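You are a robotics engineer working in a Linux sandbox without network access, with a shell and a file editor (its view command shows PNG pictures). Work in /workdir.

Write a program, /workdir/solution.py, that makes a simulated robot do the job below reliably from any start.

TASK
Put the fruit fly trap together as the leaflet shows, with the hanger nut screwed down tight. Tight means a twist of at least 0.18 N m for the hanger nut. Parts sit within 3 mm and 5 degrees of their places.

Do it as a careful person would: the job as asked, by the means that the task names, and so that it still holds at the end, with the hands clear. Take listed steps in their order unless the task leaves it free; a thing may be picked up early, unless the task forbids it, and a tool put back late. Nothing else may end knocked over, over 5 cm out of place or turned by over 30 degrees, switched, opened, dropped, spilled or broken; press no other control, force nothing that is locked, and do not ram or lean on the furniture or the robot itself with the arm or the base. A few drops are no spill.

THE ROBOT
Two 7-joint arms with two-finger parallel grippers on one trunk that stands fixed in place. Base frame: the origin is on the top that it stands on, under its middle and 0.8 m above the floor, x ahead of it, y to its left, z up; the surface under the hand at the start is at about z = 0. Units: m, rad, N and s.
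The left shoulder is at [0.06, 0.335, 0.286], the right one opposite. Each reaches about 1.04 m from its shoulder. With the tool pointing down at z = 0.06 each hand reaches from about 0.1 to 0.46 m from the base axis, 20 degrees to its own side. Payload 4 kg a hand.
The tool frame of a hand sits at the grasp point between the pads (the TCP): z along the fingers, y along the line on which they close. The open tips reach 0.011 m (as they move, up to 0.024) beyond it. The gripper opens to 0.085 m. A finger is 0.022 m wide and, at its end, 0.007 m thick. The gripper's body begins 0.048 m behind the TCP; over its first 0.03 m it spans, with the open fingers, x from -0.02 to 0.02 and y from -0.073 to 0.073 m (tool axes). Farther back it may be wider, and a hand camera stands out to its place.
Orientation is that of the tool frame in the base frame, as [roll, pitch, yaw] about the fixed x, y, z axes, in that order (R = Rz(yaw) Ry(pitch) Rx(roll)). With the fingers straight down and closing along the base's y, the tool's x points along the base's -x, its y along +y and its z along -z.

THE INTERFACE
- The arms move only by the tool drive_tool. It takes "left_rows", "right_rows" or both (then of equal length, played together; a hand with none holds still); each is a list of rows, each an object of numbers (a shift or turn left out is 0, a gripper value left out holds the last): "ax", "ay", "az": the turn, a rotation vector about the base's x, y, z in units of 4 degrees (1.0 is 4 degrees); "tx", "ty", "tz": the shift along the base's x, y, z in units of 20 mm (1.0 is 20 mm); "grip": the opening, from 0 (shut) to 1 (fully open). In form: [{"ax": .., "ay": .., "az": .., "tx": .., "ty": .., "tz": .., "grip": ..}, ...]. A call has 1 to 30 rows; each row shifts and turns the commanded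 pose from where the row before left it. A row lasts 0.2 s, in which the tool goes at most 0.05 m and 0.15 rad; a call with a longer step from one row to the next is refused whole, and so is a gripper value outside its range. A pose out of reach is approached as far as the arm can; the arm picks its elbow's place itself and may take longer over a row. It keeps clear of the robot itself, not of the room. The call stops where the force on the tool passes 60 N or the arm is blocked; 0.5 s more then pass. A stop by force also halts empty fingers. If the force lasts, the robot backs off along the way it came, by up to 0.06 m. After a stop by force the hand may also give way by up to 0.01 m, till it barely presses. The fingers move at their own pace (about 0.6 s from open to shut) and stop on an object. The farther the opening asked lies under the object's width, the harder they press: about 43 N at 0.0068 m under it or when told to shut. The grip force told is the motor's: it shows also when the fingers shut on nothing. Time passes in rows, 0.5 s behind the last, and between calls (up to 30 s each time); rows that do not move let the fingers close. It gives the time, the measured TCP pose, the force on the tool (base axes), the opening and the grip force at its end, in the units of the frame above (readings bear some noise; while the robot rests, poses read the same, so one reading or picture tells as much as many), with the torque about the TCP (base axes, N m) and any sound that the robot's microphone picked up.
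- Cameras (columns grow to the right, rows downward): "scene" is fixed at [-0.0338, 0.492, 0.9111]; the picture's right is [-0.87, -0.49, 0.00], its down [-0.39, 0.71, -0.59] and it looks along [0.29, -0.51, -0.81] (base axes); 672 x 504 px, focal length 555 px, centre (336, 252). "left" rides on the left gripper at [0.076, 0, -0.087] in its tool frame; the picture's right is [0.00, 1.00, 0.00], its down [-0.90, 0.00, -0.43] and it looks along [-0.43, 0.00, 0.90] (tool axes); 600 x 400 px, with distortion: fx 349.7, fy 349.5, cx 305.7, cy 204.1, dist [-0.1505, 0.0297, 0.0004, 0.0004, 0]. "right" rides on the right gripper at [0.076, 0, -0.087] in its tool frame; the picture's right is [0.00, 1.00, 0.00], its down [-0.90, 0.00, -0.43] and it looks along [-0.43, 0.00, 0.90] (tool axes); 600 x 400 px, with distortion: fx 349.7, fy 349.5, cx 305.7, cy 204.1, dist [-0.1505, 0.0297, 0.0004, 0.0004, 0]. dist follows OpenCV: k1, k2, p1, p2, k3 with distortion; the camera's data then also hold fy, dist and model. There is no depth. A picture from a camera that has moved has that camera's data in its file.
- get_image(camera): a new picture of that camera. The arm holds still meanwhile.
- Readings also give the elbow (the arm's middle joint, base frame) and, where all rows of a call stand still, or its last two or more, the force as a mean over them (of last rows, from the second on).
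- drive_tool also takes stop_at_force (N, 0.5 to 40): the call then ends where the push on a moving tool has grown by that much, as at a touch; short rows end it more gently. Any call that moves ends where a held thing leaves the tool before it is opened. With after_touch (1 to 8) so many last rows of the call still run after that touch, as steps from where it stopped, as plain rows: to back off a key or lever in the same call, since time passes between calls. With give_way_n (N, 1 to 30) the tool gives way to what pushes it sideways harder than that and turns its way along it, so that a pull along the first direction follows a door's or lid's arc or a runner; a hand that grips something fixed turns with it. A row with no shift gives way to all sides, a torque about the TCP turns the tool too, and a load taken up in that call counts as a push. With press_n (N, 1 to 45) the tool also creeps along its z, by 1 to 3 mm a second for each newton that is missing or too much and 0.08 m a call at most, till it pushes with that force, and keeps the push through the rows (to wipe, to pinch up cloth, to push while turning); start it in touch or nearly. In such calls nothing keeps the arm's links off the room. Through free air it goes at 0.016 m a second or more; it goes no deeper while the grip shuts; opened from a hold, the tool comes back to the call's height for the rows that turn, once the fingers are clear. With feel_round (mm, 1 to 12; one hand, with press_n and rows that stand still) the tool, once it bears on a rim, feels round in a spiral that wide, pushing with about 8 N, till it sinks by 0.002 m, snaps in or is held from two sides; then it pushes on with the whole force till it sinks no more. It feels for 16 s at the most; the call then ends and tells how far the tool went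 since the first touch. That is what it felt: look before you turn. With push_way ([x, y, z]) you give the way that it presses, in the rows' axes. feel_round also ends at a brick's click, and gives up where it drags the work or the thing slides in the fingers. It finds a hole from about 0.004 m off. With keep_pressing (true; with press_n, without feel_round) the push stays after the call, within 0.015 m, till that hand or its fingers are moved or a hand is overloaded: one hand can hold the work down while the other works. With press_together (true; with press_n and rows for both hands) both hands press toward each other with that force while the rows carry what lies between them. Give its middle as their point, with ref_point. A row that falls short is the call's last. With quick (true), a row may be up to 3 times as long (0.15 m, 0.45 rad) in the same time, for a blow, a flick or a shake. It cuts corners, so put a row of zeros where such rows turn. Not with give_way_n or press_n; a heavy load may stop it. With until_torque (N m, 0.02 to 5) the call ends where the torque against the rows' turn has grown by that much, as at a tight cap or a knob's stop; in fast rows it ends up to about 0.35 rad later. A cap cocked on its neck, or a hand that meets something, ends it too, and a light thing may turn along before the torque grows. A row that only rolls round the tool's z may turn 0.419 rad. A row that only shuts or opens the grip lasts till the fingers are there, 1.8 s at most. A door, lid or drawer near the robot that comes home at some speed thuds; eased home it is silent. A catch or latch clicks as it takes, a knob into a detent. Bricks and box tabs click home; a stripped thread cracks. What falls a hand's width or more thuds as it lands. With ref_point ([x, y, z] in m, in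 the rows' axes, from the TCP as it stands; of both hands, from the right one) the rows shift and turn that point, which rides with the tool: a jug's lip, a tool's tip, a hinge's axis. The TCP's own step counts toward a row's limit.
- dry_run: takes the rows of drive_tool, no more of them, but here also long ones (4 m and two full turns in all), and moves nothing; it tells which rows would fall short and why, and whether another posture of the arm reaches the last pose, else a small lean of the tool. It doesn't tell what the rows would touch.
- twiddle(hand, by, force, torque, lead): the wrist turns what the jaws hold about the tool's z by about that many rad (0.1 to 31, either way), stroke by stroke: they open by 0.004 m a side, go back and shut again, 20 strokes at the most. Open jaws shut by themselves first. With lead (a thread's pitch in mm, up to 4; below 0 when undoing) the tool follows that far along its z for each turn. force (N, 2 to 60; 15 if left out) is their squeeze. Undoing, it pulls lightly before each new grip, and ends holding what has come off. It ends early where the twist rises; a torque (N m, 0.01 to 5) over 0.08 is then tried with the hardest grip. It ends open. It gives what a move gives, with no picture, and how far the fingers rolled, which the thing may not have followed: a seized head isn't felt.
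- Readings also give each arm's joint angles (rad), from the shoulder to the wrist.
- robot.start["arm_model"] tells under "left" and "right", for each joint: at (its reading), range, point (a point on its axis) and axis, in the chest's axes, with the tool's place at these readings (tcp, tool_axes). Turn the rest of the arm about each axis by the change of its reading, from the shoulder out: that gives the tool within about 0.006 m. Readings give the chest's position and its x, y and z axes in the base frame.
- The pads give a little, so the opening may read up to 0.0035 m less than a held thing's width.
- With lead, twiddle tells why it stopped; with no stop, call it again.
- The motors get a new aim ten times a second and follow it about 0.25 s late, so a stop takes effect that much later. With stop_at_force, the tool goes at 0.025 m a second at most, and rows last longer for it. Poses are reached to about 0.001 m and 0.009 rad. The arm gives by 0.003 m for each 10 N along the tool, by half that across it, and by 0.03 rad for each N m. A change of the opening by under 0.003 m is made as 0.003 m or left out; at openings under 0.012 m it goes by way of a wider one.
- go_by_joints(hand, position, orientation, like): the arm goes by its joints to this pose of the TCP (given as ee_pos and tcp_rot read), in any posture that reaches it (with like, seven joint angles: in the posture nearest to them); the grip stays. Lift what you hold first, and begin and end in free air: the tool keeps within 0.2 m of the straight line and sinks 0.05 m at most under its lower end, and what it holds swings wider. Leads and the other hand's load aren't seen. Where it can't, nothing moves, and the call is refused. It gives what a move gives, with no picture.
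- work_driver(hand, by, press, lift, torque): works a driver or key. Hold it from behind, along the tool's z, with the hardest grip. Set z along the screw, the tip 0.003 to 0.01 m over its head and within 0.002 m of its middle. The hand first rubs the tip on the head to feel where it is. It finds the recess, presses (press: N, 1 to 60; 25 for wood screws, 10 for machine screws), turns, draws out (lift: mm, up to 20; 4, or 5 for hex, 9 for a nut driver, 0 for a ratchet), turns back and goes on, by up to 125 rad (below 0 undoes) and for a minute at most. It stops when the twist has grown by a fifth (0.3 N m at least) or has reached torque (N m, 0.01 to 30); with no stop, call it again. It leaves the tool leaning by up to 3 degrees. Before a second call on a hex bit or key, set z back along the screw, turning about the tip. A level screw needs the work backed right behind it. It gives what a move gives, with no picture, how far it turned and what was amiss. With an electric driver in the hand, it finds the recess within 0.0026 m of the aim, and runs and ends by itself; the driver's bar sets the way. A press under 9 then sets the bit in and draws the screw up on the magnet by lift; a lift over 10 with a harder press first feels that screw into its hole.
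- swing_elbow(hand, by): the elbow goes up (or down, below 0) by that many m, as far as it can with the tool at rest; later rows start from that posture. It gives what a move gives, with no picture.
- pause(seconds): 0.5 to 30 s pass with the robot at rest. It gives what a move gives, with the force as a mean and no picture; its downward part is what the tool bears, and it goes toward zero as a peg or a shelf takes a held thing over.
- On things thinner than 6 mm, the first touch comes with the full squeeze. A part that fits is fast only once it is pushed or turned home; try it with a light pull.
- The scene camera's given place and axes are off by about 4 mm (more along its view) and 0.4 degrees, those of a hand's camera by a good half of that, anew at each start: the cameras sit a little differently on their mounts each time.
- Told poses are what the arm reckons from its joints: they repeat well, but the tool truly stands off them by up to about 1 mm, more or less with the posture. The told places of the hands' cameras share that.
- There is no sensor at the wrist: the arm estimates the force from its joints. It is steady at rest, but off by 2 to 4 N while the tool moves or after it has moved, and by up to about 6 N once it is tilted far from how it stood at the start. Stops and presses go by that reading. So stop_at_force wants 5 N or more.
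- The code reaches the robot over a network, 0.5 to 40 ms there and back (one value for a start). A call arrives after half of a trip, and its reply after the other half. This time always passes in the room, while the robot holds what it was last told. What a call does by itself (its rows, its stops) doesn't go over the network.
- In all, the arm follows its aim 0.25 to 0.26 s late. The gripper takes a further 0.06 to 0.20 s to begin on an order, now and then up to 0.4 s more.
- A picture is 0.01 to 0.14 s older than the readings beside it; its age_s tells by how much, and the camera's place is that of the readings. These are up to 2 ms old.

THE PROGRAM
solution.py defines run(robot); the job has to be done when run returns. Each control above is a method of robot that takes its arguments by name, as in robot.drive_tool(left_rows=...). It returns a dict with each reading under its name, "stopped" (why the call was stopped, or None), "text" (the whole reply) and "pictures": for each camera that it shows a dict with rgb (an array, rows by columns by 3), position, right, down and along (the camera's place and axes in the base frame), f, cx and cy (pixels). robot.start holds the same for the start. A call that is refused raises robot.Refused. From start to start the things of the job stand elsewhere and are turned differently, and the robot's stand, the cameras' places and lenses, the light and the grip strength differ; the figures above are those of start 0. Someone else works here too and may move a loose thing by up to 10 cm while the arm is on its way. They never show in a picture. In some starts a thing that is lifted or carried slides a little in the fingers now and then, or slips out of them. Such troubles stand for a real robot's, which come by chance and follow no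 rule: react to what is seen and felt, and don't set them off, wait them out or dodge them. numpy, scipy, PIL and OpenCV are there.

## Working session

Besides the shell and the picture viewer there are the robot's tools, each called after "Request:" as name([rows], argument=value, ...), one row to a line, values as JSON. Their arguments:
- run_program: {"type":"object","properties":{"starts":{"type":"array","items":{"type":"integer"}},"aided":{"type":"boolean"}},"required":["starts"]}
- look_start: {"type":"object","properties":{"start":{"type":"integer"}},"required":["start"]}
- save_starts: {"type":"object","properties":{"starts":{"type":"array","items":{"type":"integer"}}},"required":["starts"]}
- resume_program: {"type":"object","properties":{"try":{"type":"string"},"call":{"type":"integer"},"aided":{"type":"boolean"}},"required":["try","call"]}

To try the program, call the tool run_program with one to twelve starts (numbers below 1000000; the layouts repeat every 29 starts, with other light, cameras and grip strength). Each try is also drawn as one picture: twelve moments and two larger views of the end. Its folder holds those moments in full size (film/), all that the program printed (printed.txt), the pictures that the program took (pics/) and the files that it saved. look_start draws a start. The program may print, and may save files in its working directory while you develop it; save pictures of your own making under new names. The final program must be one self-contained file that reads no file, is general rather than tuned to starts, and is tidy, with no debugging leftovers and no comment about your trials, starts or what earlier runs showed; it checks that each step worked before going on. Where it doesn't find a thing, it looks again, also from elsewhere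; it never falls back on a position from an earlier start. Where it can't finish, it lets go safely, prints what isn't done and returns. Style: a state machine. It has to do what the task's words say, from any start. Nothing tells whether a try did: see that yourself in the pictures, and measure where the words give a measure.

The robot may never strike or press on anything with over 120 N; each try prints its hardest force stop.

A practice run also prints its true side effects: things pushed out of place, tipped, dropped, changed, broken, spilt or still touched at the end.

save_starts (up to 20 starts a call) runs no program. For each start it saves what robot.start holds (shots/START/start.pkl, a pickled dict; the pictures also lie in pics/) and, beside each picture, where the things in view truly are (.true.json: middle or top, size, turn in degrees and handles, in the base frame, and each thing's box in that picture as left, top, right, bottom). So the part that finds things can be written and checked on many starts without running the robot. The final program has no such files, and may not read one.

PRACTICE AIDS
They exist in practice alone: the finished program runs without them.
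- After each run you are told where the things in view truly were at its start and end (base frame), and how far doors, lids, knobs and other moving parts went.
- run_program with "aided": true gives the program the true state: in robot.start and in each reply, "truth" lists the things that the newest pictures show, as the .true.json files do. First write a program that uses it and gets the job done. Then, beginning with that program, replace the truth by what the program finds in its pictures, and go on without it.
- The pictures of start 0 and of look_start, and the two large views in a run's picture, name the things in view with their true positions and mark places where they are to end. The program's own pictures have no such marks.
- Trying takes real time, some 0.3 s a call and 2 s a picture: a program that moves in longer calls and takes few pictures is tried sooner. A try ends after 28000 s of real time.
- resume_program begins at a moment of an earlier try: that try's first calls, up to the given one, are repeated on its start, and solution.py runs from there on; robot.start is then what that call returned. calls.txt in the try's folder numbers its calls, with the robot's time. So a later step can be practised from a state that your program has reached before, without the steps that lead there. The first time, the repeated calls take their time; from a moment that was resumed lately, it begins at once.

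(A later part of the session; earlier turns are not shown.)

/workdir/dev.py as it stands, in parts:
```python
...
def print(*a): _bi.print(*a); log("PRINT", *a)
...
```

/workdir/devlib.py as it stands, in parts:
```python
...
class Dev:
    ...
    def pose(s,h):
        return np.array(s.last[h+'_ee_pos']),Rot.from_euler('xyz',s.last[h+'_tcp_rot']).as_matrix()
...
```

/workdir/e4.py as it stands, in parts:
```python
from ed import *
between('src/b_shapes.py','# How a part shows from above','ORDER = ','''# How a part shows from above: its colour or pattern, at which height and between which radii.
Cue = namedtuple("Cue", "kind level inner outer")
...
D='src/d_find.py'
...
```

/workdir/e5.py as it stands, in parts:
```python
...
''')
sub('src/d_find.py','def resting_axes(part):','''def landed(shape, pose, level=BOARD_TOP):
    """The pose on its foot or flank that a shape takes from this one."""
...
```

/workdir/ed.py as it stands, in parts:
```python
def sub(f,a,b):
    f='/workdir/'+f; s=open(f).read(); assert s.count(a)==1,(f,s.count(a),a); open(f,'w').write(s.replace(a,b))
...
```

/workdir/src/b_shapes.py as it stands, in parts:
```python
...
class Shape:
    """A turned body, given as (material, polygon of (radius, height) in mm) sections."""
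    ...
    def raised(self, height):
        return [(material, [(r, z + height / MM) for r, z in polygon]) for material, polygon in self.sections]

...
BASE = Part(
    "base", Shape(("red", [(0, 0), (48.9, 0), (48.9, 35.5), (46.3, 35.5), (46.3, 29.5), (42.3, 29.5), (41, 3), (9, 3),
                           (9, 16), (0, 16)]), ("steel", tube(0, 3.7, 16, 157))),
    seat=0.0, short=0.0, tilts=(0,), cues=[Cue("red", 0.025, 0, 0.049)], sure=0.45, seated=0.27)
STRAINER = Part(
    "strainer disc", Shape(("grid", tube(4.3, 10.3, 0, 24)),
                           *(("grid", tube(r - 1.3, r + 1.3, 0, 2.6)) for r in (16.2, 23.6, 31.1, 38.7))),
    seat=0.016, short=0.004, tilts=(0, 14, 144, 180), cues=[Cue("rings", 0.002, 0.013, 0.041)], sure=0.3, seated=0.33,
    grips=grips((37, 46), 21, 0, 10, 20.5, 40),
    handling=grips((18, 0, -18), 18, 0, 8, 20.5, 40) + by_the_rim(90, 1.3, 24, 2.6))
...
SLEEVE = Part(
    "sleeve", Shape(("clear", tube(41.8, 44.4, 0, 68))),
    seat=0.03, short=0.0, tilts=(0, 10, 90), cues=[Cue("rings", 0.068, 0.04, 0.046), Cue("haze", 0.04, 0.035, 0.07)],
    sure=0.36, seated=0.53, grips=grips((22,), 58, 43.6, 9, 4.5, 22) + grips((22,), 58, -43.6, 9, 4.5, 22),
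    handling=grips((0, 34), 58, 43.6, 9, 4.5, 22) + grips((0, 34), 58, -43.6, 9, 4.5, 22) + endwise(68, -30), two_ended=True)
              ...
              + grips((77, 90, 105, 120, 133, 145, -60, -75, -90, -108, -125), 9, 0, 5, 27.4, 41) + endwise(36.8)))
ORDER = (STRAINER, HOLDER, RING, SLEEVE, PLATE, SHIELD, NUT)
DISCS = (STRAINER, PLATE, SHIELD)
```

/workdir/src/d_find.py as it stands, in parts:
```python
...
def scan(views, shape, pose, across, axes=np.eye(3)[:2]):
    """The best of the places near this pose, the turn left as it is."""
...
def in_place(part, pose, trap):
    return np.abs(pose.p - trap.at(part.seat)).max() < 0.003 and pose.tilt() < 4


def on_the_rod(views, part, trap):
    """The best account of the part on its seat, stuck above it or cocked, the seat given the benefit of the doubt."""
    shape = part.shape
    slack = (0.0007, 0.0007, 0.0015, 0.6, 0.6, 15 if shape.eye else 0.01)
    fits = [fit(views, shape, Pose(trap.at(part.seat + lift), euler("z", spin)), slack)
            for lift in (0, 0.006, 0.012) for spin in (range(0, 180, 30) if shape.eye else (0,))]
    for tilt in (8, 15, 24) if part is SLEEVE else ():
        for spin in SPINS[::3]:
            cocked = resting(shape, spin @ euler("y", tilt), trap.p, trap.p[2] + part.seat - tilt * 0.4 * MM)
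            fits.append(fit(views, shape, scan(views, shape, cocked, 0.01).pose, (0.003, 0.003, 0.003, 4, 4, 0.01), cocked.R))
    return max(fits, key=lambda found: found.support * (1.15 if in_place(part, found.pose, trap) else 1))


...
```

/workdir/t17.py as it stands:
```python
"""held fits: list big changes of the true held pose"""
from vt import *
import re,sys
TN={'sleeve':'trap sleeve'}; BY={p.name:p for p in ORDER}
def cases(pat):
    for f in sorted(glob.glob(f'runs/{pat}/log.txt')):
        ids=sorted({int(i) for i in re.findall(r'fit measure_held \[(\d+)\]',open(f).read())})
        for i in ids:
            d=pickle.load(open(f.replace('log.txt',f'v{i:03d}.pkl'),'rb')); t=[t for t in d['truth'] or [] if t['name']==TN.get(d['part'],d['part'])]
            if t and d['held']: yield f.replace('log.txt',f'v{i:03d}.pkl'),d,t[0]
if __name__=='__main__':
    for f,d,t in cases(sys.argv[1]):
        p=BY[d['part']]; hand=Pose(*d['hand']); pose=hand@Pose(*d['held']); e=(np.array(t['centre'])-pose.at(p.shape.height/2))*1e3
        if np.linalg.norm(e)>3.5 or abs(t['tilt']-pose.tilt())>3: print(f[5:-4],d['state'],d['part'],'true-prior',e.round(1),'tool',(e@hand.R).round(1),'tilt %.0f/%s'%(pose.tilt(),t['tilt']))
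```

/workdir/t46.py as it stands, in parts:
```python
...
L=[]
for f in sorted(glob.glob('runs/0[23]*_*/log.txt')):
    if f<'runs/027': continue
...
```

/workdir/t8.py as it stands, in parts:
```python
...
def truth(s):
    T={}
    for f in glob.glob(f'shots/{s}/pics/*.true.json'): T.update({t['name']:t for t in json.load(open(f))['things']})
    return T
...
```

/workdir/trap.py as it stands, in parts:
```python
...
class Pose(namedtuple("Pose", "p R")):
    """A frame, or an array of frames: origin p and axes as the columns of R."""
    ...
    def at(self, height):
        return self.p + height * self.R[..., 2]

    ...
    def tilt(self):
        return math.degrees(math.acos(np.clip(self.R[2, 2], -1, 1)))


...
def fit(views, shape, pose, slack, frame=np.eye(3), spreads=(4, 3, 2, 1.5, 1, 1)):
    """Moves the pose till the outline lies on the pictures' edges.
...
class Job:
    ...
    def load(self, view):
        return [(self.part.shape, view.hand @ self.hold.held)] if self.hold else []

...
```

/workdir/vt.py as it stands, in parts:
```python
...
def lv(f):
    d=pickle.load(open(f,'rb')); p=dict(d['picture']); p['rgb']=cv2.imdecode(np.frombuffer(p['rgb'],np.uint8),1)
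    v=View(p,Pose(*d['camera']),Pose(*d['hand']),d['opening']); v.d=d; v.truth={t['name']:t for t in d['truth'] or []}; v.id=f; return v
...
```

```bash
cd /workdir && cat src/h_job.py
```

```text
# ---------------------------------------------------------------- the job

State = Enum("State", "WITHDRAW SURVEY LOCATE APPROACH TOPPLE GRASP SET_DOWN ALIGN THREAD TIGHTEN INSPECT RECOVER DONE")

# Parts that are easily told come first, so that their edges are not taken for those of the others.
SEEK_ORDER = (PLATE, SHIELD, HOLDER, RING, STRAINER, SLEEVE, NUT)
# Where to try the rod's tip next when a part's hole has missed it.
PROBES = [np.zeros(3)] + [radius * MM * euler("z", angle)[:, 0] for radius, angles in
                          ((2.2, range(0, 360, 60)), (4, range(30, 360, 60))) for angle in angles]
TIGHT = 0.34
MOST_STEPS, MOST_TROUBLES, MOST_STROKES = 50, 12, 18


class Job:
    """The state machine. Each state's method does one step, checks it, and names the next state."""

    def __init__(self, robot):
        self.robot = robot
        self.arms = [Arm(robot, "left"), Arm(robot, "right")]
        self.bench = Bench()
        self.planner = Planner(self.arms, self.bench)
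        self.todo = list(ORDER)
        self.choice = Choice(0.0, self.arms[0], self.arms[0].aim)
        self.hold = self.errand = None
        self.surveyed = self.tightened = False
        self.steps, self.troubles, self.failed_in = 0, 0, None

    @property
    def part(self):
        """The part in hand: the next to go onto the rod, or one that has to be moved out of its way."""
        return self.errand or self.todo[0]

    @property
    def arm(self):
        return self.choice.arm

    def run(self):
        state = State.WITHDRAW
        while state is not State.DONE and self.steps < MOST_STEPS and self.troubles < MOST_TROUBLES:
            self.steps += 1
            try:
                state = getattr(self, state.name.lower())()
            except Exception as trouble:  # whatever has gone wrong, the hand must be got clear
                print(f"{self.part.name}, {state.name.lower()}: {trouble}")
                self.troubles += 1
                self.failed_in = self.failed_in if state is State.RECOVER else state
                state = State.RECOVER
        self.finish()

    # ---- moving and looking

    def travel(self, arm, goal, halt=None):
        """Goes up, over in the posture that suits the goal, and down to the goal or to a halt on the way there."""
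        halt = halt or goal
        arm.rise()
        holding = self.hold and self.hold.arm is arm
        load = self.hold.held.place(self.part.shape.ring_points[::5]) if holding else np.empty((0, 3))
        for station in self.planner.route(arm, goal, arm.high(halt), load):
            arm.swing(*station)
        arm.head_for(arm.high(halt))
        if halt.p[2] < arm.TRAVEL_HEIGHT - 0.002:
            arm.confirm(arm.high(halt))
            if arm.creep(halt, force=12):
                raise Trouble("the hand met something on its way down")

    def go(self, choice):
        """Takes the other arm out of the way and the chosen one to its pose, or over it where it is to grip."""
        if choice.cost == np.inf:
            raise Trouble("no pose of either hand will do")
        for arm in self.arms:
            if arm is not choice.arm and not arm.parked:
                self.travel(arm, arm.parking)
        self.choice = choice
        self.travel(choice.arm, choice.hand, hovering(choice.hand) if choice.grip else None)

    def look_over(self, arm, spots, lean=25):
        """Yields pictures of the work place round those spots that this arm's camera gets to."""
        for spot in spots:
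            choice = self.planner.vantage(arm, np.r_[spot, BOARD_TOP], arm.TRAVEL_HEIGHT, lean)
            if choice.cost < np.inf:
                self.go(choice)
                yield arm.look()

    def look_for(self, part, spot):
        """Looks at this spot and then all over the work place, at a new slant each time, till the part is found."""
        lean = (25, 0, 45)[self.troubles % 3]
        for arm in sorted(self.arms, key=lambda arm: arm is not self.arm):
            spots = [spot] * (arm is self.arm) + list(self.bench.lookouts(arm.side))
            views = []
            for view in self.look_over(arm, spots, lean):
                views = views[-1:] + [view]
                if self.seek(part, [views]):
                    return
        self.bench.decoys.clear()
        raise Trouble(f"the {part.name} is not to be seen")

    def look_round(self, spot):
        """Two pictures of a spot from different sides, so that the arm's shadow does not lie on it in both."""
        views, headings = [], HEADINGS
        for _ in range(2):
            choice = self.planner.vantage(self.arm, np.r_[spot, BOARD_TOP], self.arm.TRAVEL_HEIGHT, -10, headings)
            if choice.cost < np.inf:
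                self.go(choice)
                views.append(self.arm.look())
                headings = HEADINGS[np.abs(wrapped(HEADINGS - heading_of(choice.hand.R))) > 80]
        return views

    def look_closely(self, choice):
        """Two pictures of the part from where the hand hovers for this grasp; other parts in them are measured anew."""
        things, views = self.bench.things, []
        self.go(choice)
        self.arm.grip(OPEN)
        for hand in self.planner.close_ups(self.arm, self.arm.aim, (choice.hand @ choice.held).place(self.part.shape.ring_points)):
            self.arm.head_for(hand)
            views.append(self.arm.look())
        for waiting in (other for other in SEEK_ORDER if other in self.waiting()):
            last = things[waiting.name][1]
            if any(view.shows(last.place(waiting.shape.ring_points)).mean() > 0.7 for view in views):
                self.seek(waiting, [views], last)
        return views

    def look_at_trap(self, axes):
        """Two pictures of the trap from different sides, with the hand turned alike, and like this if it can be."""
        arm, options = self.arm, SPINS @ axes
        costs, places = self.planner.viewing(arm, options)
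        best = (costs + np.abs(wrapped(HEADINGS)) / 20).argmin()
        if costs[best] == np.inf:
            raise Trouble("the camera has no room to look at the trap")
        views = []
        arm.rise()
        for place in sorted(places[best], key=lambda place: np.linalg.norm(place - arm.aim.p)):
            hand = Pose(place, options[best])
            if arm.aim.near(hand, 0.35, 0.2):
                arm.head_for(hand)
            else:
                self.travel(arm, hand)
            views.append(arm.look())
        return views

    def seek(self, part, sets, last=None):
        """Looks for a loose part in these sets of pictures and notes where it is; tells whether it was found."""
        found = max((search([view.without(self.bench.others(part)) for view in views], part, self.bench, last)
                     for views in sets), key=lambda found: found.support)
        if found.support >= part.sure:
            self.bench.things[part.name] = (part.shape, found.pose)
        return found.support >= part.sure

    def find_trap(self, views, *other_shapes):
        """Measures where the trap stands; tells how far that is from where it was thought to be."""
        known, pose = self.bench.things[BASE.name]
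        views = [view.without(self.bench.others(BASE) + self.load(view)) for view in views]
        found = max((fit(views, shape, scan(views, shape, pose, across).pose, (0.003, 0.003, 0.002, 0.01, 0.01, 0.01))
                     for shape in (known, *other_shapes) for across in (0.003, 0.12)), key=lambda found: found.support)
        if found.support < BASE.seated:
            raise Trouble("the trap is not to be seen")
        self.bench.things[BASE.name] = (known, Pose(np.r_[found.pose.p[:2], self.bench.level(found.pose.p)], pose.R))
        return np.linalg.norm((found.pose.p - pose.p)[:2])

    def waiting(self):
        """The other loose parts whose places are known."""
        return [other for other in self.todo if other is not self.part and other.name in self.bench.things]

    def make_room(self):
        """Names the step that may get a part that neither hand can take within reach."""
        shape, pose = self.bench.things[self.part.name]
        middle = pose.at(shape.height / 2)
        if self.part in DISCS and pose.tilt() > 120:
            return State.TOPPLE

        def gap(other):
            return np.linalg.norm(self.bench.things[other.name][1].at(other.shape.height / 2) - middle) - other.shape.radius

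        nearest = min(self.waiting(), key=gap, default=None)
        if nearest and not self.errand and gap(nearest) < shape.radius + 0.05:
            self.errand = nearest
            return State.APPROACH
        self.bench.decoys.append((*middle[:2], 0.02))
        raise Trouble("neither hand has room to take it")

    def load(self, view):
        return [(self.part.shape, view.hand @ self.hold.held)] if self.hold else []

    def measure_held(self, view):
        """Measures how the part sits in the fingers; tells whether it is still square to them."""
        if not self.arm.holds(self.hold.grip):
            raise Trouble("it has left the fingers")
        if self.hold.grip in NUT.grips:  # the fingers hide it, and it hangs square from its eye
            return True
        found = in_the_hand(view, *self.load(view)[0])
        if found.support >= 0.3:
            self.hold = self.hold._replace(held=view.hand.inverse() @ found.pose)
        return Pose(np.zeros(3), hand_axes(0, self.hold.grip.lean) @ self.hold.held.R).tilt() < 6

    def let_go(self):
        self.arm.grip(self.hold.grip.opening)
        self.hold = None

    # ---- the states

    def withdraw(self):
        """Lifts both hands over the leaflet's top and draws them back to the board."""
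        for arm in self.arms:
            lifted = arm.aim.shifted(max(0.38 - arm.aim.p[2], 0) * UP)
            arm.head_for(lifted, lifted.shifted((min(0.34 - lifted.p[0], 0), 0, 0)), step=0.025)
        return State.SURVEY

    def survey(self):
        """Finds the base, calibrates both cameras on it, and finds the board and the parts."""
        self.bench.things.clear()
        self.look_for(BASE, self.bench.board)
        self.bench.board = self.bench.trap().p[:2]
        sets = []
        for arm in self.arms:
            self.calibrate(arm)
            sets.append(list(self.look_over(arm, self.bench.lookouts(arm.side)[:2])))
        self.bench.board = board_middle(sum(sets, []), self.bench.board)
        for part in SEEK_ORDER:
            self.seek(part, sets)
        self.surveyed, self.troubles = True, 0
        return State.APPROACH

    def calibrate(self, arm):
        """Works out how the camera sits on its mount from pictures of the base from all round."""
        views, trap = [], Pose(np.r_[self.bench.trap().p[:2], BOARD_TOP], np.eye(3))
        for headings in (HEADINGS[4:9], HEADINGS[16:21]):
            self.go(self.planner.vantage(arm, trap.at(0.05), 0.16, -18, headings))
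            views.append(arm.look())
        views += self.look_at_trap(hand_axes(heading_of(arm.aim.R), 37))
        found = fit(views, BASE.shape, trap, (0.005, 0.005, 0.0002, 0.01, 0.01, 0.01, 0.005, 0.005, 0.005, 0.7, 0.7, 0.7),
                    spreads=(14, 12, 10, 8, 6, 5, 4, 3, 2, 1.5, 1, 1))
        if found.support < BASE.sure:
            raise Trouble("the pictures of the base do not agree")
        arm.mount_error = arm.mount_error @ found.mount
        self.bench.things[BASE.name] = (BASE.shape, found.pose)

    def locate(self):
        """Looks for the part, beginning where it was last."""
        _, last = self.bench.things.pop(self.part.name, (None, self.arm.pose))
        self.look_for(self.part, last.p[:2])
        return State.APPROACH

    def approach(self):
        """Hovers over the part and measures it from two sides, till the grasp stays the same."""
        part, things = self.part, self.bench.things
        if part.name not in things:
            return State.LOCATE
        for _ in range(4):
            pose = things[part.name][1]
            planned = self.planner.pickup(part, pose)
            views = self.look_closely(planned) if planned.grip else []
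            middle = pose.at(part.shape.height / 2)[:2]
            if not (self.bench.on_rod(pose) or self.seek(part, [views], pose) or self.seek(part, [self.look_round(middle)], pose)):
                self.bench.decoys.append((*middle, 0.02))
                raise Trouble("it is not where it was seen")
            choice = self.planner.pickup(part, things[part.name][1], planned)
            if not (planned.grip or choice.grip):
                return self.make_room()
            if planned.grip and choice.grip and choice.hand.near(planned.hand, 0.025, 0.6):
                if not self.arm.aim.near(hovering(choice.hand), 0.12, 0.6):
                    self.go(choice)
                self.choice = choice
                return State.GRASP
        raise Trouble("it does not keep its place")

    def topple(self):
        """Presses down the rim of an overturned disc, so that its other side rises for the fingers."""
        self.go(self.planner.toppling(self.part, self.bench.things[self.part.name][1]))
        arm, hand = self.arm, self.choice.hand
        self.planner.failures.append(self.choice)
        arm.grip(0.0)
        arm.reach(hovering(hand))
        arm.slide(hand, step=0.004, stop_at_force=6)
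        arm.reach(hovering(hand), step=0.01)
        arm.grip(OPEN)
        return State.LOCATE

    def grasp(self):
        """Goes down round the part, makes sure that it is still there, and shuts the fingers."""
        arm, part, (_, _, hand, grip, held) = self.arm, self.part, self.choice
        arm.grip(grip.opening)
        arm.reach(hovering(hand))
        if (arm.creep(poised(hand)) or arm.creep(hand)) and not arm.pose.near(hand, 0.002, 0.05):
            raise Trouble("the fingers met something on the way down")
        found = fit([arm.look()], part.shape, hand @ held, (0.002, 0.002, 0.0005, 0.3, 0.3, 0.01))
        shift = (found.pose.p - (hand @ held).p) * (1, 1, 0)
        if found.support < 0.5 * part.sure or np.linalg.norm(shift) > 0.006:
            raise Trouble("it is not between the fingers")
        if np.linalg.norm(shift) > 0.0012:
            arm.reach(arm.aim.shifted(shift))
        arm.grip(0.0)
        if not arm.holds(grip):
            self.bench.decoys += [(*(hand @ held).at(part.shape.height / 2)[:2], 0.02)] * (arm.opening < 0.002)
            raise Trouble(f"the fingers shut to {arm.opening / MM:.1f} mm")
        self.hold = self.choice
        if not self.bench.on_rod(self.bench.things.pop(part.name)[1]):
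            arm.reach(hovering(arm.aim), step=0.02)
        elif part is NUT:
            return State.TIGHTEN
        return State.ALIGN if grip in part.grips and not self.errand else State.SET_DOWN

    def set_down(self):
        """Sets the part down on a free spot, upright if the grip allows."""
        arm, part = self.arm, self.part
        self.measure_held(arm.look())
        choice = self.planner.set_down(arm, part, self.hold.grip, self.hold.held)
        self.go(choice)
        pose = choice.hand @ self.hold.held
        self.measure_held(arm.look())
        hand = pose @ self.hold.held.inverse()
        arm.reach(hovering(hand))
        touched = arm.creep(hand.shifted(0.008 * UP)) or arm.lower(0.014, step=0.002)
        if not arm.holds(self.hold.grip) or (touched and arm.pose.p[2] > hand.p[2] + 0.014):
            raise Trouble("it did not get down to the board")
        self.let_go()
        self.bench.things[part.name] = (part.shape, landed(part.shape, pose))
        self.errand = None
        arm.reach(poised(arm.aim), hovering(arm.aim), step=0.02)
        return State.APPROACH

    def align(self):
        """Measures the trap with the hand turned as it will be on the rod, so that the camera's errors cancel."""
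        for _ in range(3):
            choice = self.planner.at_rod(self.arm, self.part, self.hold.grip, self.hold.held)
            if choice.cost == np.inf:
                return State.SET_DOWN
            self.choice = choice
            views = self.look_at_trap(choice.hand.R)
            if not self.measure_held(views[-1]):
                return State.SET_DOWN
            if self.find_trap(views) < 0.015:
                return State.THREAD
        raise Trouble("the trap does not keep its place")

    def thread(self):
        """Lowers the part over the rod and down to its seat."""
        arm, part, trap, tip = self.arm, self.part, self.bench.trap(), BASE.shape.height
        axes, seat = (self.choice.hand @ self.choice.held).R, part.seat + part.short

        def hand_at(height, aside=0.0):
            return Pose(trap.at(height) + aside, axes) @ self.hold.held.inverse()

        def foot():
            return (arm.pose @ self.hold.held).p[2] - trap.p[2]

        over = tip + 0.018
        self.travel(arm, hand_at(seat), hand_at(over))
        if not self.measure_held(arm.look()):
            return State.SET_DOWN
        if part is NUT:
            arm.reach(hand_at(over, 0.008 * axes[:, 0]))
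            if not arm.lower(over - tip + 0.012, step=0.002):
                raise Trouble("the rod's tip is not under it")
            tip, over = foot(), foot() + 0.004
            arm.reach(arm.aim.shifted(0.005 * UP))
        entry = 0.008 if part is NUT else min(tip - seat - 0.008, 0.02)
        for probe in PROBES:
            arm.reach(hand_at(over, probe))
            if not arm.lower(over - tip + entry, step=0.002) or (part is NUT and foot() < tip - 0.002):
                break
            over = max(foot(), tip) + 0.004
            arm.reach(arm.aim.shifted((over - foot()) * UP))
        else:
            raise Trouble("its hole does not find the rod")
        if not arm.holds(self.hold.grip):
            raise Trouble("it has left the fingers")
        if part is NUT:
            return State.TIGHTEN
        for nudge in PROBES[:7]:
            arm.reach(hand_at(foot(), probe + nudge))
            touched = arm.lower(max(foot() - seat - 0.008, 0.0)) or arm.lower(foot() - seat + 0.012 * (not part.short), 0.002)
            if not touched or foot() < seat + 0.003:
                break
            arm.reach(arm.aim.shifted(0.004 * UP))
        if not (touched or part.short) or (part is SLEEVE and foot() > seat + 0.003):
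            raise Trouble("it meets no seat")
        self.let_go()
        return State.INSPECT

    def tighten(self):
        """Screws the nut down in half turns, pressing on it so that the base does not turn along."""
        arm, grip, axis = self.arm, self.hold.grip, None
        bearing = math.degrees(math.atan2(*(arm.pose.p - arm.chain.shoulder)[1::-1]))
        loose = [0.05]
        for stroke in range(MOST_STROKES):
            limit = np.median(loose) + TIGHT
            while (left := 90 + wrapped(heading_of(arm.pose.R) - bearing)) > 5:
                if arm.twist(left, 12 if stroke < 3 else 25, until_torque=TIGHT) or arm.torque[2] > limit:
                    if np.mean([(arm.twist(3, 32), arm.torque[2])[1] for _ in range(4)]) > limit:
                        self.tightened = True
                        self.let_go()
                        return State.INSPECT
            loose.append(arm.torque[2])
            if axis is None:
                axis = arm.pose.p + arm.pose.R[:, 0] * self.hold.held.at(NUT.shape.height / 2)[0]
            place, heading = np.r_[axis[:2], arm.pose.p[2]], heading_of(arm.pose.R)
            arm.grip(grip.opening)
            arm.head_for(arm.aim.shifted(0.02 * UP))
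            arm.reach(*(Pose(place + 0.004 * UP, hand_axes(heading + angle, 0)) for angle in (90, 180)),
                      Pose(place, hand_axes(heading + 180, 0)))
            arm.grip(0.0)
            if not arm.holds(grip):
                raise Trouble("the fingers have lost the eye")
        raise Trouble("it does not come tight")

    def inspect(self):
        """Looks whether the part has come to its seat."""
        part = self.part
        self.arm.rise()
        views = self.look_at_trap(hand_axes(heading_of(self.arm.aim.R), 25))
        grown = Shape(*self.bench.things[BASE.name][0].sections, *part.shape.raised(part.seat))
        self.find_trap(views, grown)
        trap = self.bench.trap()
        found = on_the_rod(views, part, trap)
        if found.support < part.seated:
            raise Trouble("it is not on the trap")
        if not in_place(part, found.pose, trap) or (part is NUT and not self.tightened):
            self.bench.things[part.name] = (part.shape, found.pose)
            off = np.linalg.norm(found.pose.p - trap.at(part.seat))
            raise Trouble(f"it sits {off / MM:.1f} mm and {found.pose.tilt():.0f} degrees off its seat")
        self.bench.things[BASE.name] = (grown, trap)
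        print(f"{part.name}: in place")
        self.todo.pop(0)
        self.steps = self.troubles = 0
        self.planner.failures.clear()
        self.bench.decoys.clear()
        return State.APPROACH if self.todo else State.DONE

    def recover(self):
        """Gets the hand clear after a step has failed, and takes the job up where it can."""
        arm = self.arm
        self.planner.failures.append(self.choice)
        arm.drive([{}])
        arm.aim = arm.pose
        if self.hold and arm.holds(self.hold.grip) and self.failed_in is not State.TIGHTEN:
            arm.rise()
            again = self.troubles % 2 and self.hold.grip in self.part.grips and not self.errand
            return State.ALIGN if again else State.SET_DOWN
        self.hold = None
        if arm.opening < OPEN - 0.01:
            arm.grip(self.choice.grip.opening if self.choice.grip else OPEN)
        if self.failed_in is State.GRASP and arm.aim.p[2] < poised(self.choice.hand).p[2]:
            arm.head_for(poised(self.choice.hand), step=0.02)
        arm.rise()
        if not self.surveyed:
            return State.SURVEY
        if self.errand and self.failed_in in (State.LOCATE, State.APPROACH):
            self.errand = None
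            return State.APPROACH
        if self.failed_in in (State.LOCATE, State.THREAD, State.TIGHTEN):
            return State.INSPECT
        return State.APPROACH if self.failed_in in (State.GRASP, State.INSPECT) else State.LOCATE

    def finish(self):
        """Puts down what is still held, takes the hands away, and says what is not done."""
        try:
            if self.hold and self.failed_in is not State.TIGHTEN and self.arm.holds(self.hold.grip):
                self.set_down()
        except (Trouble, self.robot.Refused):
            self.arm.lower(self.arm.pose.p[2])
        if self.hold:
            self.let_go()
        try:
            self.travel(self.arm, self.arm.parking)
        except (Trouble, self.robot.Refused) as trouble:
            print(f"The hand stays where it is: {trouble}")
        missing = ", ".join(part.name for part in self.todo)
        print(f"Not done: {missing}." if missing else "The trap is together and the hanger nut is tight.")


def run(robot):
    Job(robot).run()
```

```bash
cd /workdir && cat dev.py build.sh ed.py; cat t68.py
```

```text
# ================================================================ DEV ONLY
import pickle as _pk, time as _tm, builtins as _bi, traceback as _tb, sys as _sys
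_LOG = open("log.txt", "w")
_TN = {"base": "trap base", "sleeve": "trap sleeve"}
_D = dict(n=0, pic=0, t=0.0, truth={}, job=None, last=None, limit=2200, real=4500, t0=_tm.time())
def log(*a): _bi.print(f"[{_D['n']:3d} {_D['t']:5.0f}]", *a, file=_LOG, flush=True)
def print(*a): _bi.print(*a); log("PRINT", *a)
def mm(v): return np.round(np.asarray(v, float) * 1e3, 1).tolist()
class _Limit(BaseException): pass
class _Proxy:
    def __init__(s, r): s._r = r; s.start = r.start; s.Refused = r.Refused
    def __getattr__(s, name):
        def call(**k):
            try: r = getattr(s._r, name)(**k)
            except s._r.Refused as e: _D['n'] += 1; log("REFUSED", name, str(e)[:150]); raise
            if r.get('t', 0) > _D['limit'] or _tm.time() - _D['t0'] > _D['real']: raise _Limit('dev time limit')
            _D['n'] += 1; _D['t'] = r.get('t', _D['t']); _D['last'] = r
            for t in r.get('truth') or []: _D['truth'][t['name']] = dict(t, at=_D['t'])
            h = k.get('hand') or k.get('camera') or ('left' if 'left_rows' in k else 'right')
            o = {a: b for a, b in k.items() if a in ('stop_at_force', 'press_n', 'until_torque')}
            rows = k.get(h + '_rows') or [{}]
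            if name != 'get_image' and (r['stopped'] or o or 'grip' in rows[0] or 'sound' in r['text'] or name == 'go_by_joints'):
                R = Rotation.from_euler('xyz', r[h + '_tcp_rot']).as_matrix()
                snd = [l for l in r['text'].split('\n') if 'sound' in l]
                log('  ', name[:5], h[0], o or '', 'grip' * ('grip' in rows[0]), mm(r[h + '_ee_pos']), 'h%.0f' % heading_of(R), 'F', r[h + '_contact_force'], 'Tz', r[h + '_torque'][2], 'op', r[h + '_opening'], (r['stopped'] or '')[:110], *snd)
            return r
        return call
_look = Arm.look
def _dlook(self):
    v = _look(self); j = _D['job']; _D['pic'] += 1; v.id = _D['pic']
    import zlib
    pic = dict(v.picture); pic['rgb'] = cv2.imencode('.png', pic['rgb'])[1].tobytes()
    _pk.dump(dict(picture=pic, camera=tuple(v.camera), hand=tuple(v.hand), opening=v.opening, arm=self.name, state=_D.get('state'), part=j.part.name, call=_D['n'],
                  held=j.hold and tuple(j.hold.held), board=j.bench.board, things={k: tuple(p) for k, (s, p) in j.bench.things.items()}, done=[p.name for p in ORDER if p not in j.todo],
                  truth=_D['last'].get('truth')), open('v%03d.pkl' % v.id, 'wb'))
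    return v
Arm.look = _dlook
def _err(name, pose, shape):
    t = _D['truth'].get(_TN.get(name, name))
    if not t or pose is None or t['at'] < _D['t'] - 60: return ''
    return 'ERR %s tilt %.0f/%s' % (mm(pose.at(shape.height / 2) - t['centre']), pose.tilt(), t.get('tilt'))
_search = search
def search(views, part, *a):
    r = _search(views, part, *a)
    if r.pose is not None and r.support > 0.2: log('  search', [v.id for v in views], part.name, 'sup %.2f' % r.support, mm(r.pose.at(part.shape.height / 2)), 't%.0f' % r.pose.tilt(), _err(part.name, r.pose, part.shape))
    return r
_fit = fit
def fit(views, shape, pose, *a, **k):
    r = _fit(views, shape, pose, *a, **k); who = _sys._getframe(1); name = who.f_code.co_name
    if name == '<genexpr>': name = who.f_back.f_code.co_name
    if name == '<listcomp>': name = who.f_back.f_code.co_name
    if name not in ('measure', 'examine', 'on_the_rod', 'in_the_hand', 'find_trap'):
        p = next((p for p in (BASE,) + ORDER if p.shape is shape), BASE)
        log('  fit', name, [v.id for v in views], p.name, 'sup %.2f' % r.support, mm(r.pose.p), 'd', mm(r.pose.p - pose.p), 't%.1f' % r.pose.tilt(), _err(p.name, r.pose, p.shape), '' if r.mount is None else 'mount %s %s' % (mm(r.mount.p), mm(Rotation.from_matrix(r.mount.R).as_rotvec())))
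    return r
def _logged(name, views_of):
    f = globals()[name]
    def g(*a):
        r = f(*a); p = _D['job'].part; log('  fit', name, [v.id for v in views_of(a[0])], p.name, 'sup %.2f' % r.support, mm(r.pose.p), 't%.1f' % r.pose.tilt(), _err(p.name, r.pose, p.shape)); return r
    globals()[name] = g
_logged('on_the_rod', list); _logged('in_the_hand', lambda v: [v])
_ft = Job.find_trap
def _dft(self, views, *a):
    r = _ft(self, views, *a); log('  fit find_trap', [v.id for v in views], 'moved %.1f' % (r * 1e3), mm(self.bench.trap().p), _err('base', self.bench.trap(), BASE.shape)); return r
Job.find_trap = _dft
_route = Planner.route
def _droute(self, arm, goal, over, load):
    st = _route(self, arm, goal, over, load); balls = np.vstack([hand_balls(arm.opening), np.c_[load, np.zeros(len(load))]]); J = np.array([arm.joints] + [p for _, p in st])
    c = arm.chain.forward(np.linspace(J[:-1], J[1:], 12).reshape(-1, 7))[0].place(balls[:, :3]); r = self.bench.room(c, balls[:, 3]).min()
    if r < 0.003: log('TIGHT route', arm.name, 'room %.0f' % (r * 1e3), mm(arm.aim.p), [mm(p.p) for p, _ in st])
    return st
Planner.route = _droute
def _wrap(name):
    f = getattr(Job, name)
    def g(self):
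        _D['state'] = name; c = self.choice
        log('STATE', name, self.part.name if self.todo else '', c.arm.name, c.grip.lean if c.grip else '', 'cost %.1f' % c.cost, 'cpu %.0f real %.0f' % (_tm.process_time(), _tm.time() - _D['t0']), 'board', mm(self.bench.board) if name == 'approach' else '')
        try: return f(self)
        except (Trouble, self.robot.Refused): raise
        except Exception: log('BUG', _tb.format_exc()); raise
    setattr(Job, name, g)
for _s in State:
    if _s is not State.DONE: _wrap(_s.name.lower())
def run(robot):
    job = _D['job'] = Job(_Proxy(robot))
    log('clock', _tm.strftime('%H:%M:%S'))
    for t in robot.start.get('truth') or []: _D['truth'][t['name']] = dict(t, at=0.0)
    try:
        _setup(job)
        job.run()
    except _Limit: log('LIMIT'); _bi.print('DEV LIMIT')
    except Exception: log(_tb.format_exc()); raise
def _setup(job): pass
cat src/*.py > trap.py
cat trap.py dev.py $1 > solution.py
def sub(f,a,b):
    f='/workdir/'+f; s=open(f).read(); assert s.count(a)==1,(f,s.count(a),a); open(f,'w').write(s.replace(a,b))
def between(f,a,b,new):
    f='/workdir/'+f; s=open(f).read(); i=s.index(a); j=s.index(b,i) if b else len(s); open(f,'w').write(s[:i]+new+s[j:])
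"""sleeve on the rod: support with and without it"""
from t17 import *
L=[]
for r in sorted(glob.glob('runs/03[0-2]_*')):
    D=[(f,pickle.load(open(f,'rb'))) for f in sorted(glob.glob(r+'/v*.pkl'))]
    for (f,d),(g,e) in zip(D,D[1:]):
        if d['state']==e['state']=='inspect' and d['part']==e['part'] and d['part'] in('sleeve','lure ring') and e['call']-d['call']<5: L.append((f,g,d['part']))
BYY=dict(BY)
for f,g,name in L[int(sys.argv[1])::2]:
    V=[lv(f),lv(g)]; trap=Pose(*V[1].d['things']['base']); known=Shape(*BASE.shape.sections,*[x for p in ORDER[:3] for x in p.shape.raised(p.seat)])
    trap=fit(V,known,scan(V,known,trap,.01).pose,(0.003, 0.003, 0.002, 0.01, 0.01, 0.01)).pose; trap=Pose(np.r_[trap.p[:2],.015],np.eye(3))
    slack=(0.0007, 0.0007, 0.0015, 0.6, 0.6,.01); seat=Pose(trap.at(SLEEVE.seat),np.eye(3)); a=fit(V,SLEEVE.shape,seat,slack)
    top=[]
    for v in V:
        p,n,t=v.edges_of(SLEEVE.shape,a.pose); m=p[:,2]>.06; off,st=nearest_edges(v,v.project(a.pose.place(p[m])),n[m],t[m],1); top+=list(st*np.exp(-.5*off**2))
    t=V[1].truth.get('trap sleeve'); there=bool(t) and np.linalg.norm(np.array(t['centre'])-trap.at(.064))<.004 and t['tilt']<3
    print('there' if there else 'none' if name!='sleeve' or not t or np.linalg.norm(np.array(t['centre'])-trap.at(.064))>.03 else 'cocked','%.2f %.2f'%(a.support,np.mean(top)),f[5:-4],flush=True)
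```

```bash
cd /workdir && cat > p1.py <<'EOF'
from ed import *
sub('src/b_shapes.py','''sure=0.36, seated=0.53, grips''','''sure=0.36, seated=0.45, grips''')
sub('src/b_shapes.py','''ORDER = (STRAINER''','''SLEEVE_RIM = Shape(("clear", [(41.8, 68), (44.4, 68)]))
ORDER = (STRAINER''')
sub('src/d_find.py','''    return max(fits, key=lambda found: found.support * (1.15 if in_place(part, found.pose, trap) else 1))
''','''    if part is SLEEVE:  # its foot lies among the base's edges, so only its top rim tells that it is there
        fits = [found._replace(support=fit(views, SLEEVE_RIM, found.pose, (0.0002,) * 3 + (0.01,) * 3, spreads=(1,)).support)
                for found in fits]
    return max(fits, key=lambda found: found.support * (1.15 if in_place(part, found.pose, trap) else 1))
''')
EOF
python p1.py && sh build.sh && cat t17.py vt.py && cat > t69.py <<'EOF'
"""sleeve on the rod: new on_the_rod"""
from t17 import *
L=[]
for r in sorted(glob.glob('runs/0[23]*_*')):
    try: D=[(f,pickle.load(open(f,'rb'))) for f in sorted(glob.glob(r+'/v*.pkl'))]
    except Exception: continue
    for (f,d),(g,e) in zip(D,D[1:]):
        if d.get('state')==e.get('state')=='inspect' and d['part']==e['part'] and d['part'] in('sleeve','lure ring') and e['call']-d['call']<5: L.append((f,g,d['part']))
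for f,g,name in L[int(sys.argv[1])::2]:
  try:
    V=[lv(f),lv(g)]; trap=Pose(*V[1].d['things']['base']); known=Shape(*BASE.shape.sections,*[x for p in ORDER[:3] for x in p.shape.raised(p.seat)])
    trap=fit(V,known,scan(V,known,trap,.01).pose,(0.003, 0.003, 0.002, 0.01, 0.01, 0.01)).pose; trap=Pose(np.r_[trap.p[:2],.015],np.eye(3))
    a=on_the_rod(V,SLEEVE,trap)
    t=V[1].truth.get('trap sleeve'); there=bool(t) and np.linalg.norm(np.array(t['centre'])-trap.at(.064))<.004 and t['tilt']<3
    k='there' if there else 'none' if name!='sleeve' or not t or np.linalg.norm(np.array(t['centre'])-trap.at(.064))>.03 else 'cocked'
    print(k,'%.2f'%a.support,in_place(SLEEVE,a.pose,trap),'t%.1f'%a.pose.tilt(),'/',t and t.get('tilt'),np.round((a.pose.at(.034)-t['centre'])*1e3,1) if k!='none' else '',f[5:-4],flush=True)
  except Exception as e: print('skip',f,repr(e)[:60])
EOF
export OMP_NUM_THREADS=1; (timeout 550 python t69.py 0 > a.txt 2>&1 & timeout 550 python t69.py 1 > b.txt 2>&1; wait); sort a.txt b.txt | awk '{print}' | cut -c1-110
```

```text
"""held fits: list big changes of the true held pose"""
from vt import *
import re,sys
TN={'sleeve':'trap sleeve'}; BY={p.name:p for p in ORDER}
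def cases(pat):
    for f in sorted(glob.glob(f'runs/{pat}/log.txt')):
        ids=sorted({int(i) for i in re.findall(r'fit measure_held \[(\d+)\]',open(f).read())})
        for i in ids:
            d=pickle.load(open(f.replace('log.txt',f'v{i:03d}.pkl'),'rb')); t=[t for t in d['truth'] or [] if t['name']==TN.get(d['part'],d['part'])]
            if t and d['held']: yield f.replace('log.txt',f'v{i:03d}.pkl'),d,t[0]
if __name__=='__main__':
    for f,d,t in cases(sys.argv[1]):
        p=BY[d['part']]; hand=Pose(*d['hand']); pose=hand@Pose(*d['held']); e=(np.array(t['centre'])-pose.at(p.shape.height/2))*1e3
        if np.linalg.norm(e)>3.5 or abs(t['tilt']-pose.tilt())>3: print(f[5:-4],d['state'],d['part'],'true-prior',e.round(1),'tool',(e@hand.R).round(1),'tilt %.0f/%s'%(pose.tilt(),t['tilt']))
import pickle,cv2,numpy as np,json,glob
from trap import *
CAM=Pose(np.array([0.076,0,-0.087]),np.column_stack([[0,1,0],[-0.9026,0,-0.4305],[-0.4305,0,0.9026]]))
def mkview(p,opening=0.085,err=np.zeros(6)):
    cam=Pose(np.array(p['position']),np.column_stack([p[k] for k in ('right','down','along')]))
    return View(p,cam@Pose(err[:3],turn(err[3:])),cam@CAM.inverse(),opening)
def pv(f,opening=0.085,err=np.zeros(6)):
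    r=pickle.load(open(f,'rb')); p=list(r['pictures'].values())[0]; v=mkview(p,opening,err); v.truth={t['name']:t for t in r.get('truth',[])}; v.cam=list(r['pictures'])[0]; return v
def overlay(v,shape,pose,size=440,gamma=0.7,box=None):
    pts,n,t=v.edges_of(shape,pose); px=v.project(pose.place(pts))
    allp=v.project(pose.place(np.vstack([shape.ring_points,[[0,0,shape.height]]]))) if box is None else box
    lo,hi=allp.min(0),allp.max(0); c=(lo+hi)/2; h=(hi-lo).max()/2+8; s=size/2/h
    M=np.array([[s,0,size/2-s*c[0]],[0,s,size/2-s*c[1]]])
    im=cv2.warpAffine((255*(v.picture['rgb'][:,:,::-1]/255.)**gamma).astype(np.uint8),M,(size,size),flags=cv2.INTER_CUBIC)
    for p,nn,tt in zip(px,n,t):
        q=M@np.r_[p,1]; cv2.circle(im,(int(q[0]*8),int(q[1]*8)),8,(0,255,255) if tt.any() else (255,255,0),-1,cv2.LINE_AA,3)
    return im
def sheet(ims,cols,out='v/a.png'):
    ims=list(ims); ims+= [0*ims[0]]*(-len(ims)%cols)
    cv2.imwrite(out,np.vstack([np.hstack(ims[i:i+cols]) for i in range(0,len(ims),cols)]))
def label(im,s): cv2.putText(im,s,(3,13),0,0.42,(0,0,0),3); cv2.putText(im,s,(3,13),0,0.42,(255,255,255),1); return im
PT={'trap base':BASE,'strainer disc':STRAINER,'lure holder':HOLDER,'lure ring':RING,'trap sleeve':SLEEVE,'entry plate':PLATE,'rain shield':SHIELD,'hanger nut':NUT}
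SH={k:p.shape for k,p in PT.items()}
def lv(f):
    d=pickle.load(open(f,'rb')); p=dict(d['picture']); p['rgb']=cv2.imdecode(np.frombuffer(p['rgb'],np.uint8),1)
    v=View(p,Pose(*d['camera']),Pose(*d['hand']),d['opening']); v.d=d; v.truth={t['name']:t for t in d['truth'] or []}; v.id=f; return v
def raw(v,scale=1,gamma=0.8):
    im=(255*(v.picture['rgb'][:,:,::-1]/255.)**gamma).astype(np.uint8); return cv2.resize(im,None,fx=scale,fy=scale,interpolation=cv2.INTER_AREA) if scale!=1 else im
cocked 0.64 False t24.9 / 25 [3.7 1.1 0.3] 031_start26/v060
cocked 0.68 False t4.7 / 4 [-1.   0.  -0.1] 032_start35/v058
cocked 0.82 False t14.5 / 14 [-1.   1.4  1. ] 031_start26/v070
cocked 0.84 False t14.4 / 14 [0.1 1.3 1.1] 031_start26/v094
cocked 0.84 False t14.5 / 14 [-0.2  1.1  0.7] 031_start26/v081
none 0.24 True t0.1 / 0  032_start30/v066
none 0.24 True t0.2 / 0  032_start18/v041
none 0.24 True t0.6 / 90  030_start17/v084
none 0.25 False t23.4 / 0  025_start0/v053
none 0.25 False t23.8 / 0  027_start18/v050
none 0.25 False t7.9 / 0  027_start8/v059
none 0.25 True t0.4 / 0  024_start3/v033
none 0.26 False t23.4 / 0  024_start14/v061
none 0.26 False t7.4 / 0  030_start18/v044
none 0.26 True t0.3 / 0  030_start9/v036
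none 0.26 True t0.4 / 0  031_start5/v048
none 0.26 True t0.5 / 0  032_start33/v053
none 0.27 False t14.9 / 0  032_start35/v050
none 0.27 False t7.8 / 0  025_start3/v041
none 0.27 True t0.2 / 0  030_start4/v036
none 0.27 True t0.4 / 90  030_start17/v073
none 0.27 True t0.5 / 0  030_start2/v036
none 0.27 True t0.7 / 0  031_start16/v054
none 0.28 False t13.2 / 0  027_start14/v055
none 0.28 False t14.4 / 0  031_start18/v072
none 0.28 False t15.1 / 90  030_start17/v051
none 0.28 False t23.3 / 0  025_start8/v054
none 0.28 False t24.1 / 0  030_start11/v036
none 0.28 False t7.9 / 0  027_start18/v042
none 0.28 True t0.1 / 0  031_start21/v058
none 0.28 True t0.2 / 0  027_start1/v041
none 0.28 True t0.2 / 0  031_start16/v061
none 0.29 False t13.2 / 0  025_start7/v041
none 0.29 False t15.0 / 0  025_start27/v041
none 0.29 False t22.8 / 0  025_start14/v049
none 0.29 False t7.4 / 0  032_start5/v041
none 0.29 True t0.3 / 0  030_start17/v036
none 0.29 True t0.4 / 0  030_start13/v041
none 0.29 True t0.5 / 0  030_start5/v054
none 0.30 False t14.1 / 0  032_start38/v052
none 0.30 False t14.5 / 0  031_start18/v086
none 0.30 False t7.2 / 0  032_start17/v042
none 0.30 False t7.3 / 0  030_start15/v036
none 0.30 False t7.5 / 0  030_start19/v036
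none 0.30 False t7.8 / 0  032_start22/v046
none 0.30 False t7.9 / 0  030_start12/v043
none 0.30 False t8.1 / 0  027_start3/v036
none 0.30 False t8.1 / 0  032_start41/v047
none 0.30 False t9.5 / 0  027_start6/v036
none 0.30 True t0.1 / 0  027_start14/v075
none 0.30 True t0.2 / 0  031_start28/v053
none 0.30 True t0.3 / 0  032_start39/v055
none 0.31 False t7.1 / 0  032_start13/v041
none 0.31 False t7.9 / 90  030_start17/v062
none 0.31 True t0.5 / 0  027_start27/v041
none 0.32 False t14.9 / 0  031_start20/v074
none 0.32 False t6.4 / 0  027_start0/v036
none 0.32 False t7.2 / 0  031_start26/v048
none 0.32 False t7.5 / 0  031_start24/v051
none 0.32 False t8.4 / 0  031_start13/v055
none 0.32 False t9.0 / 0  027_start7/v043
none 0.33 False t15.0 / 0  031_start22/v059
none 0.33 False t24.2 / 0  027_start8/v045
none 0.33 False t7.3 / 0  027_start2/v036
none 0.33 False t8.1 / 0  030_start10/v041
none 0.34 False t23.8 / 0  031_start20/v055
none 0.35 False t7.9 / 0  032_start52/v054
there 0.61 True t0.4 / 0 [-1.2  0.2  0.6] 032_start35/v066
there 0.70 True t0.7 / 0 [-1.  -0.1  0.4] 025_start7/v049
there 0.71 True t0.4 / 0 [ 1.3 -0.9  0.6] 031_start21/v070
there 0.74 True t0.4 / 0 [ 0.9 -0.1  0.6] 032_start30/v074
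there 0.74 True t0.6 / 0 [-0.6  0.4  0.4] 027_start7/v051
there 0.75 True t0.4 / 0 [ 0.6  0.8 -0.1] 030_start12/v051
there 0.75 True t0.6 / 0 [-2.2  0.6  0.8] 032_start52/v067
there 0.75 True t0.8 / 0 [1.4 0.2 0.8] 027_start8/v067
there 0.77 True t0.2 / 0 [ 0.9  0.6 -0.1] 031_start5/v060
there 0.78 True t0.2 / 0 [-1.  -0.4 -0.2] 032_start18/v060
there 0.78 True t0.3 / 0 [0.4 2.6 0.6] 030_start10/v049
there 0.78 True t0.4 / 0 [-0.5  1.4  0.1] 027_start1/v049
there 0.78 True t0.7 / 0 [-1.1 -0.6  1. ] 030_start18/v052
there 0.78 True t0.9 / 0 [-1.  -0.5  0.5] 027_start18/v058
there 0.79 True t0.2 / 0 [ 0.4 -0.4  0.7] 030_start11/v044
there 0.79 True t0.3 / 0 [0.3 1.4 0.5] 032_start5/v049
there 0.80 True t0.0 / 0 [-0.4 -0.3  0.6] 032_start39/v063
there 0.80 True t0.1 / 0 [ 0.1 -0.6  0.7] 025_start8/v062
there 0.80 True t0.5 / 0 [ 0.7  1.7 -0. ] 032_start17/v050
there 0.81 True t0.2 / 0 [-0.3  0.4 -0.6] 027_start0/v044
there 0.81 True t0.3 / 0 [-0.1 -0.4  0.2] 025_start27/v049
there 0.81 True t0.3 / 0 [-1.5 -0.2 -0. ] 032_start38/v060
there 0.81 True t0.4 / 0 [ 1.5 -0.4  0.6] 032_start41/v055
there 0.81 True t0.5 / 0 [ 0.8 -0.   0.4] 030_start9/v044
there 0.82 True t0.3 / 0 [-0.1  0.6 -0.1] 030_start5/v062
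there 0.82 True t0.3 / 0 [-0.7 -1.1  0.6] 024_start14/v068
there 0.82 True t0.3 / 0 [-0.8  0.6 -0.1] 030_start4/v044
there 0.82 True t0.5 / 0 [-0.8  1.1  0.1] 031_start24/v063
there 0.82 True t0.6 / 0 [0.9 1.1 0.5] 024_start3/v054
there 0.83 True t0.3 / 0 [-0.7 -0.7  0.1] 027_start27/v049
there 0.83 True t0.4 / 0 [ 1.3 -1.1 -0.2] 031_start13/v084
there 0.83 True t0.4 / 0 [-0.2 -0.6  0.4] 031_start16/v070
there 0.83 True t0.4 / 0 [-0.8  0.8  0.3] 030_start15/v044
there 0.83 True t0.6 / 0 [-0.9 -1.   0.1] 025_start14/v057
there 0.84 True t0.3 / 0 [-0.4  0.1  0.2] 025_start0/v066
there 0.84 True t0.4 / 0 [-0.2  0.4  0.3] 032_start22/v054
there 0.86 True t0.1 / 0 [-0.8  0.6  0.2] 027_start6/v044
there 0.86 True t0.3 / 0 [-1.5  1.   0.4] 030_start19/v044
there 0.86 True t0.3 / 0 [0.8 1.5 0.3] 025_start3/v049
there 0.86 True t0.4 / 0 [0.5 0.6 0.2] 032_start33/v061
there 0.87 True t0.1 / 0 [1.4 0.1 0. ] 032_start13/v049
there 0.87 True t0.2 / 0 [ 1.  -0.3  0.3] 030_start13/v049
there 0.87 True t0.4 / 0 [0.1 0.9 1.5] 027_start3/v044
there 0.89 True t0.3 / 0 [ 0.1 -0.4  0.5] 030_start2/v044
there 0.89 True t0.4 / 0 [ 0.3  0.1 -0.1] 031_start28/v065
there 0.91 True t0.4 / 0 [ 1.3 -0.7  0.3] 027_start2/v044
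```

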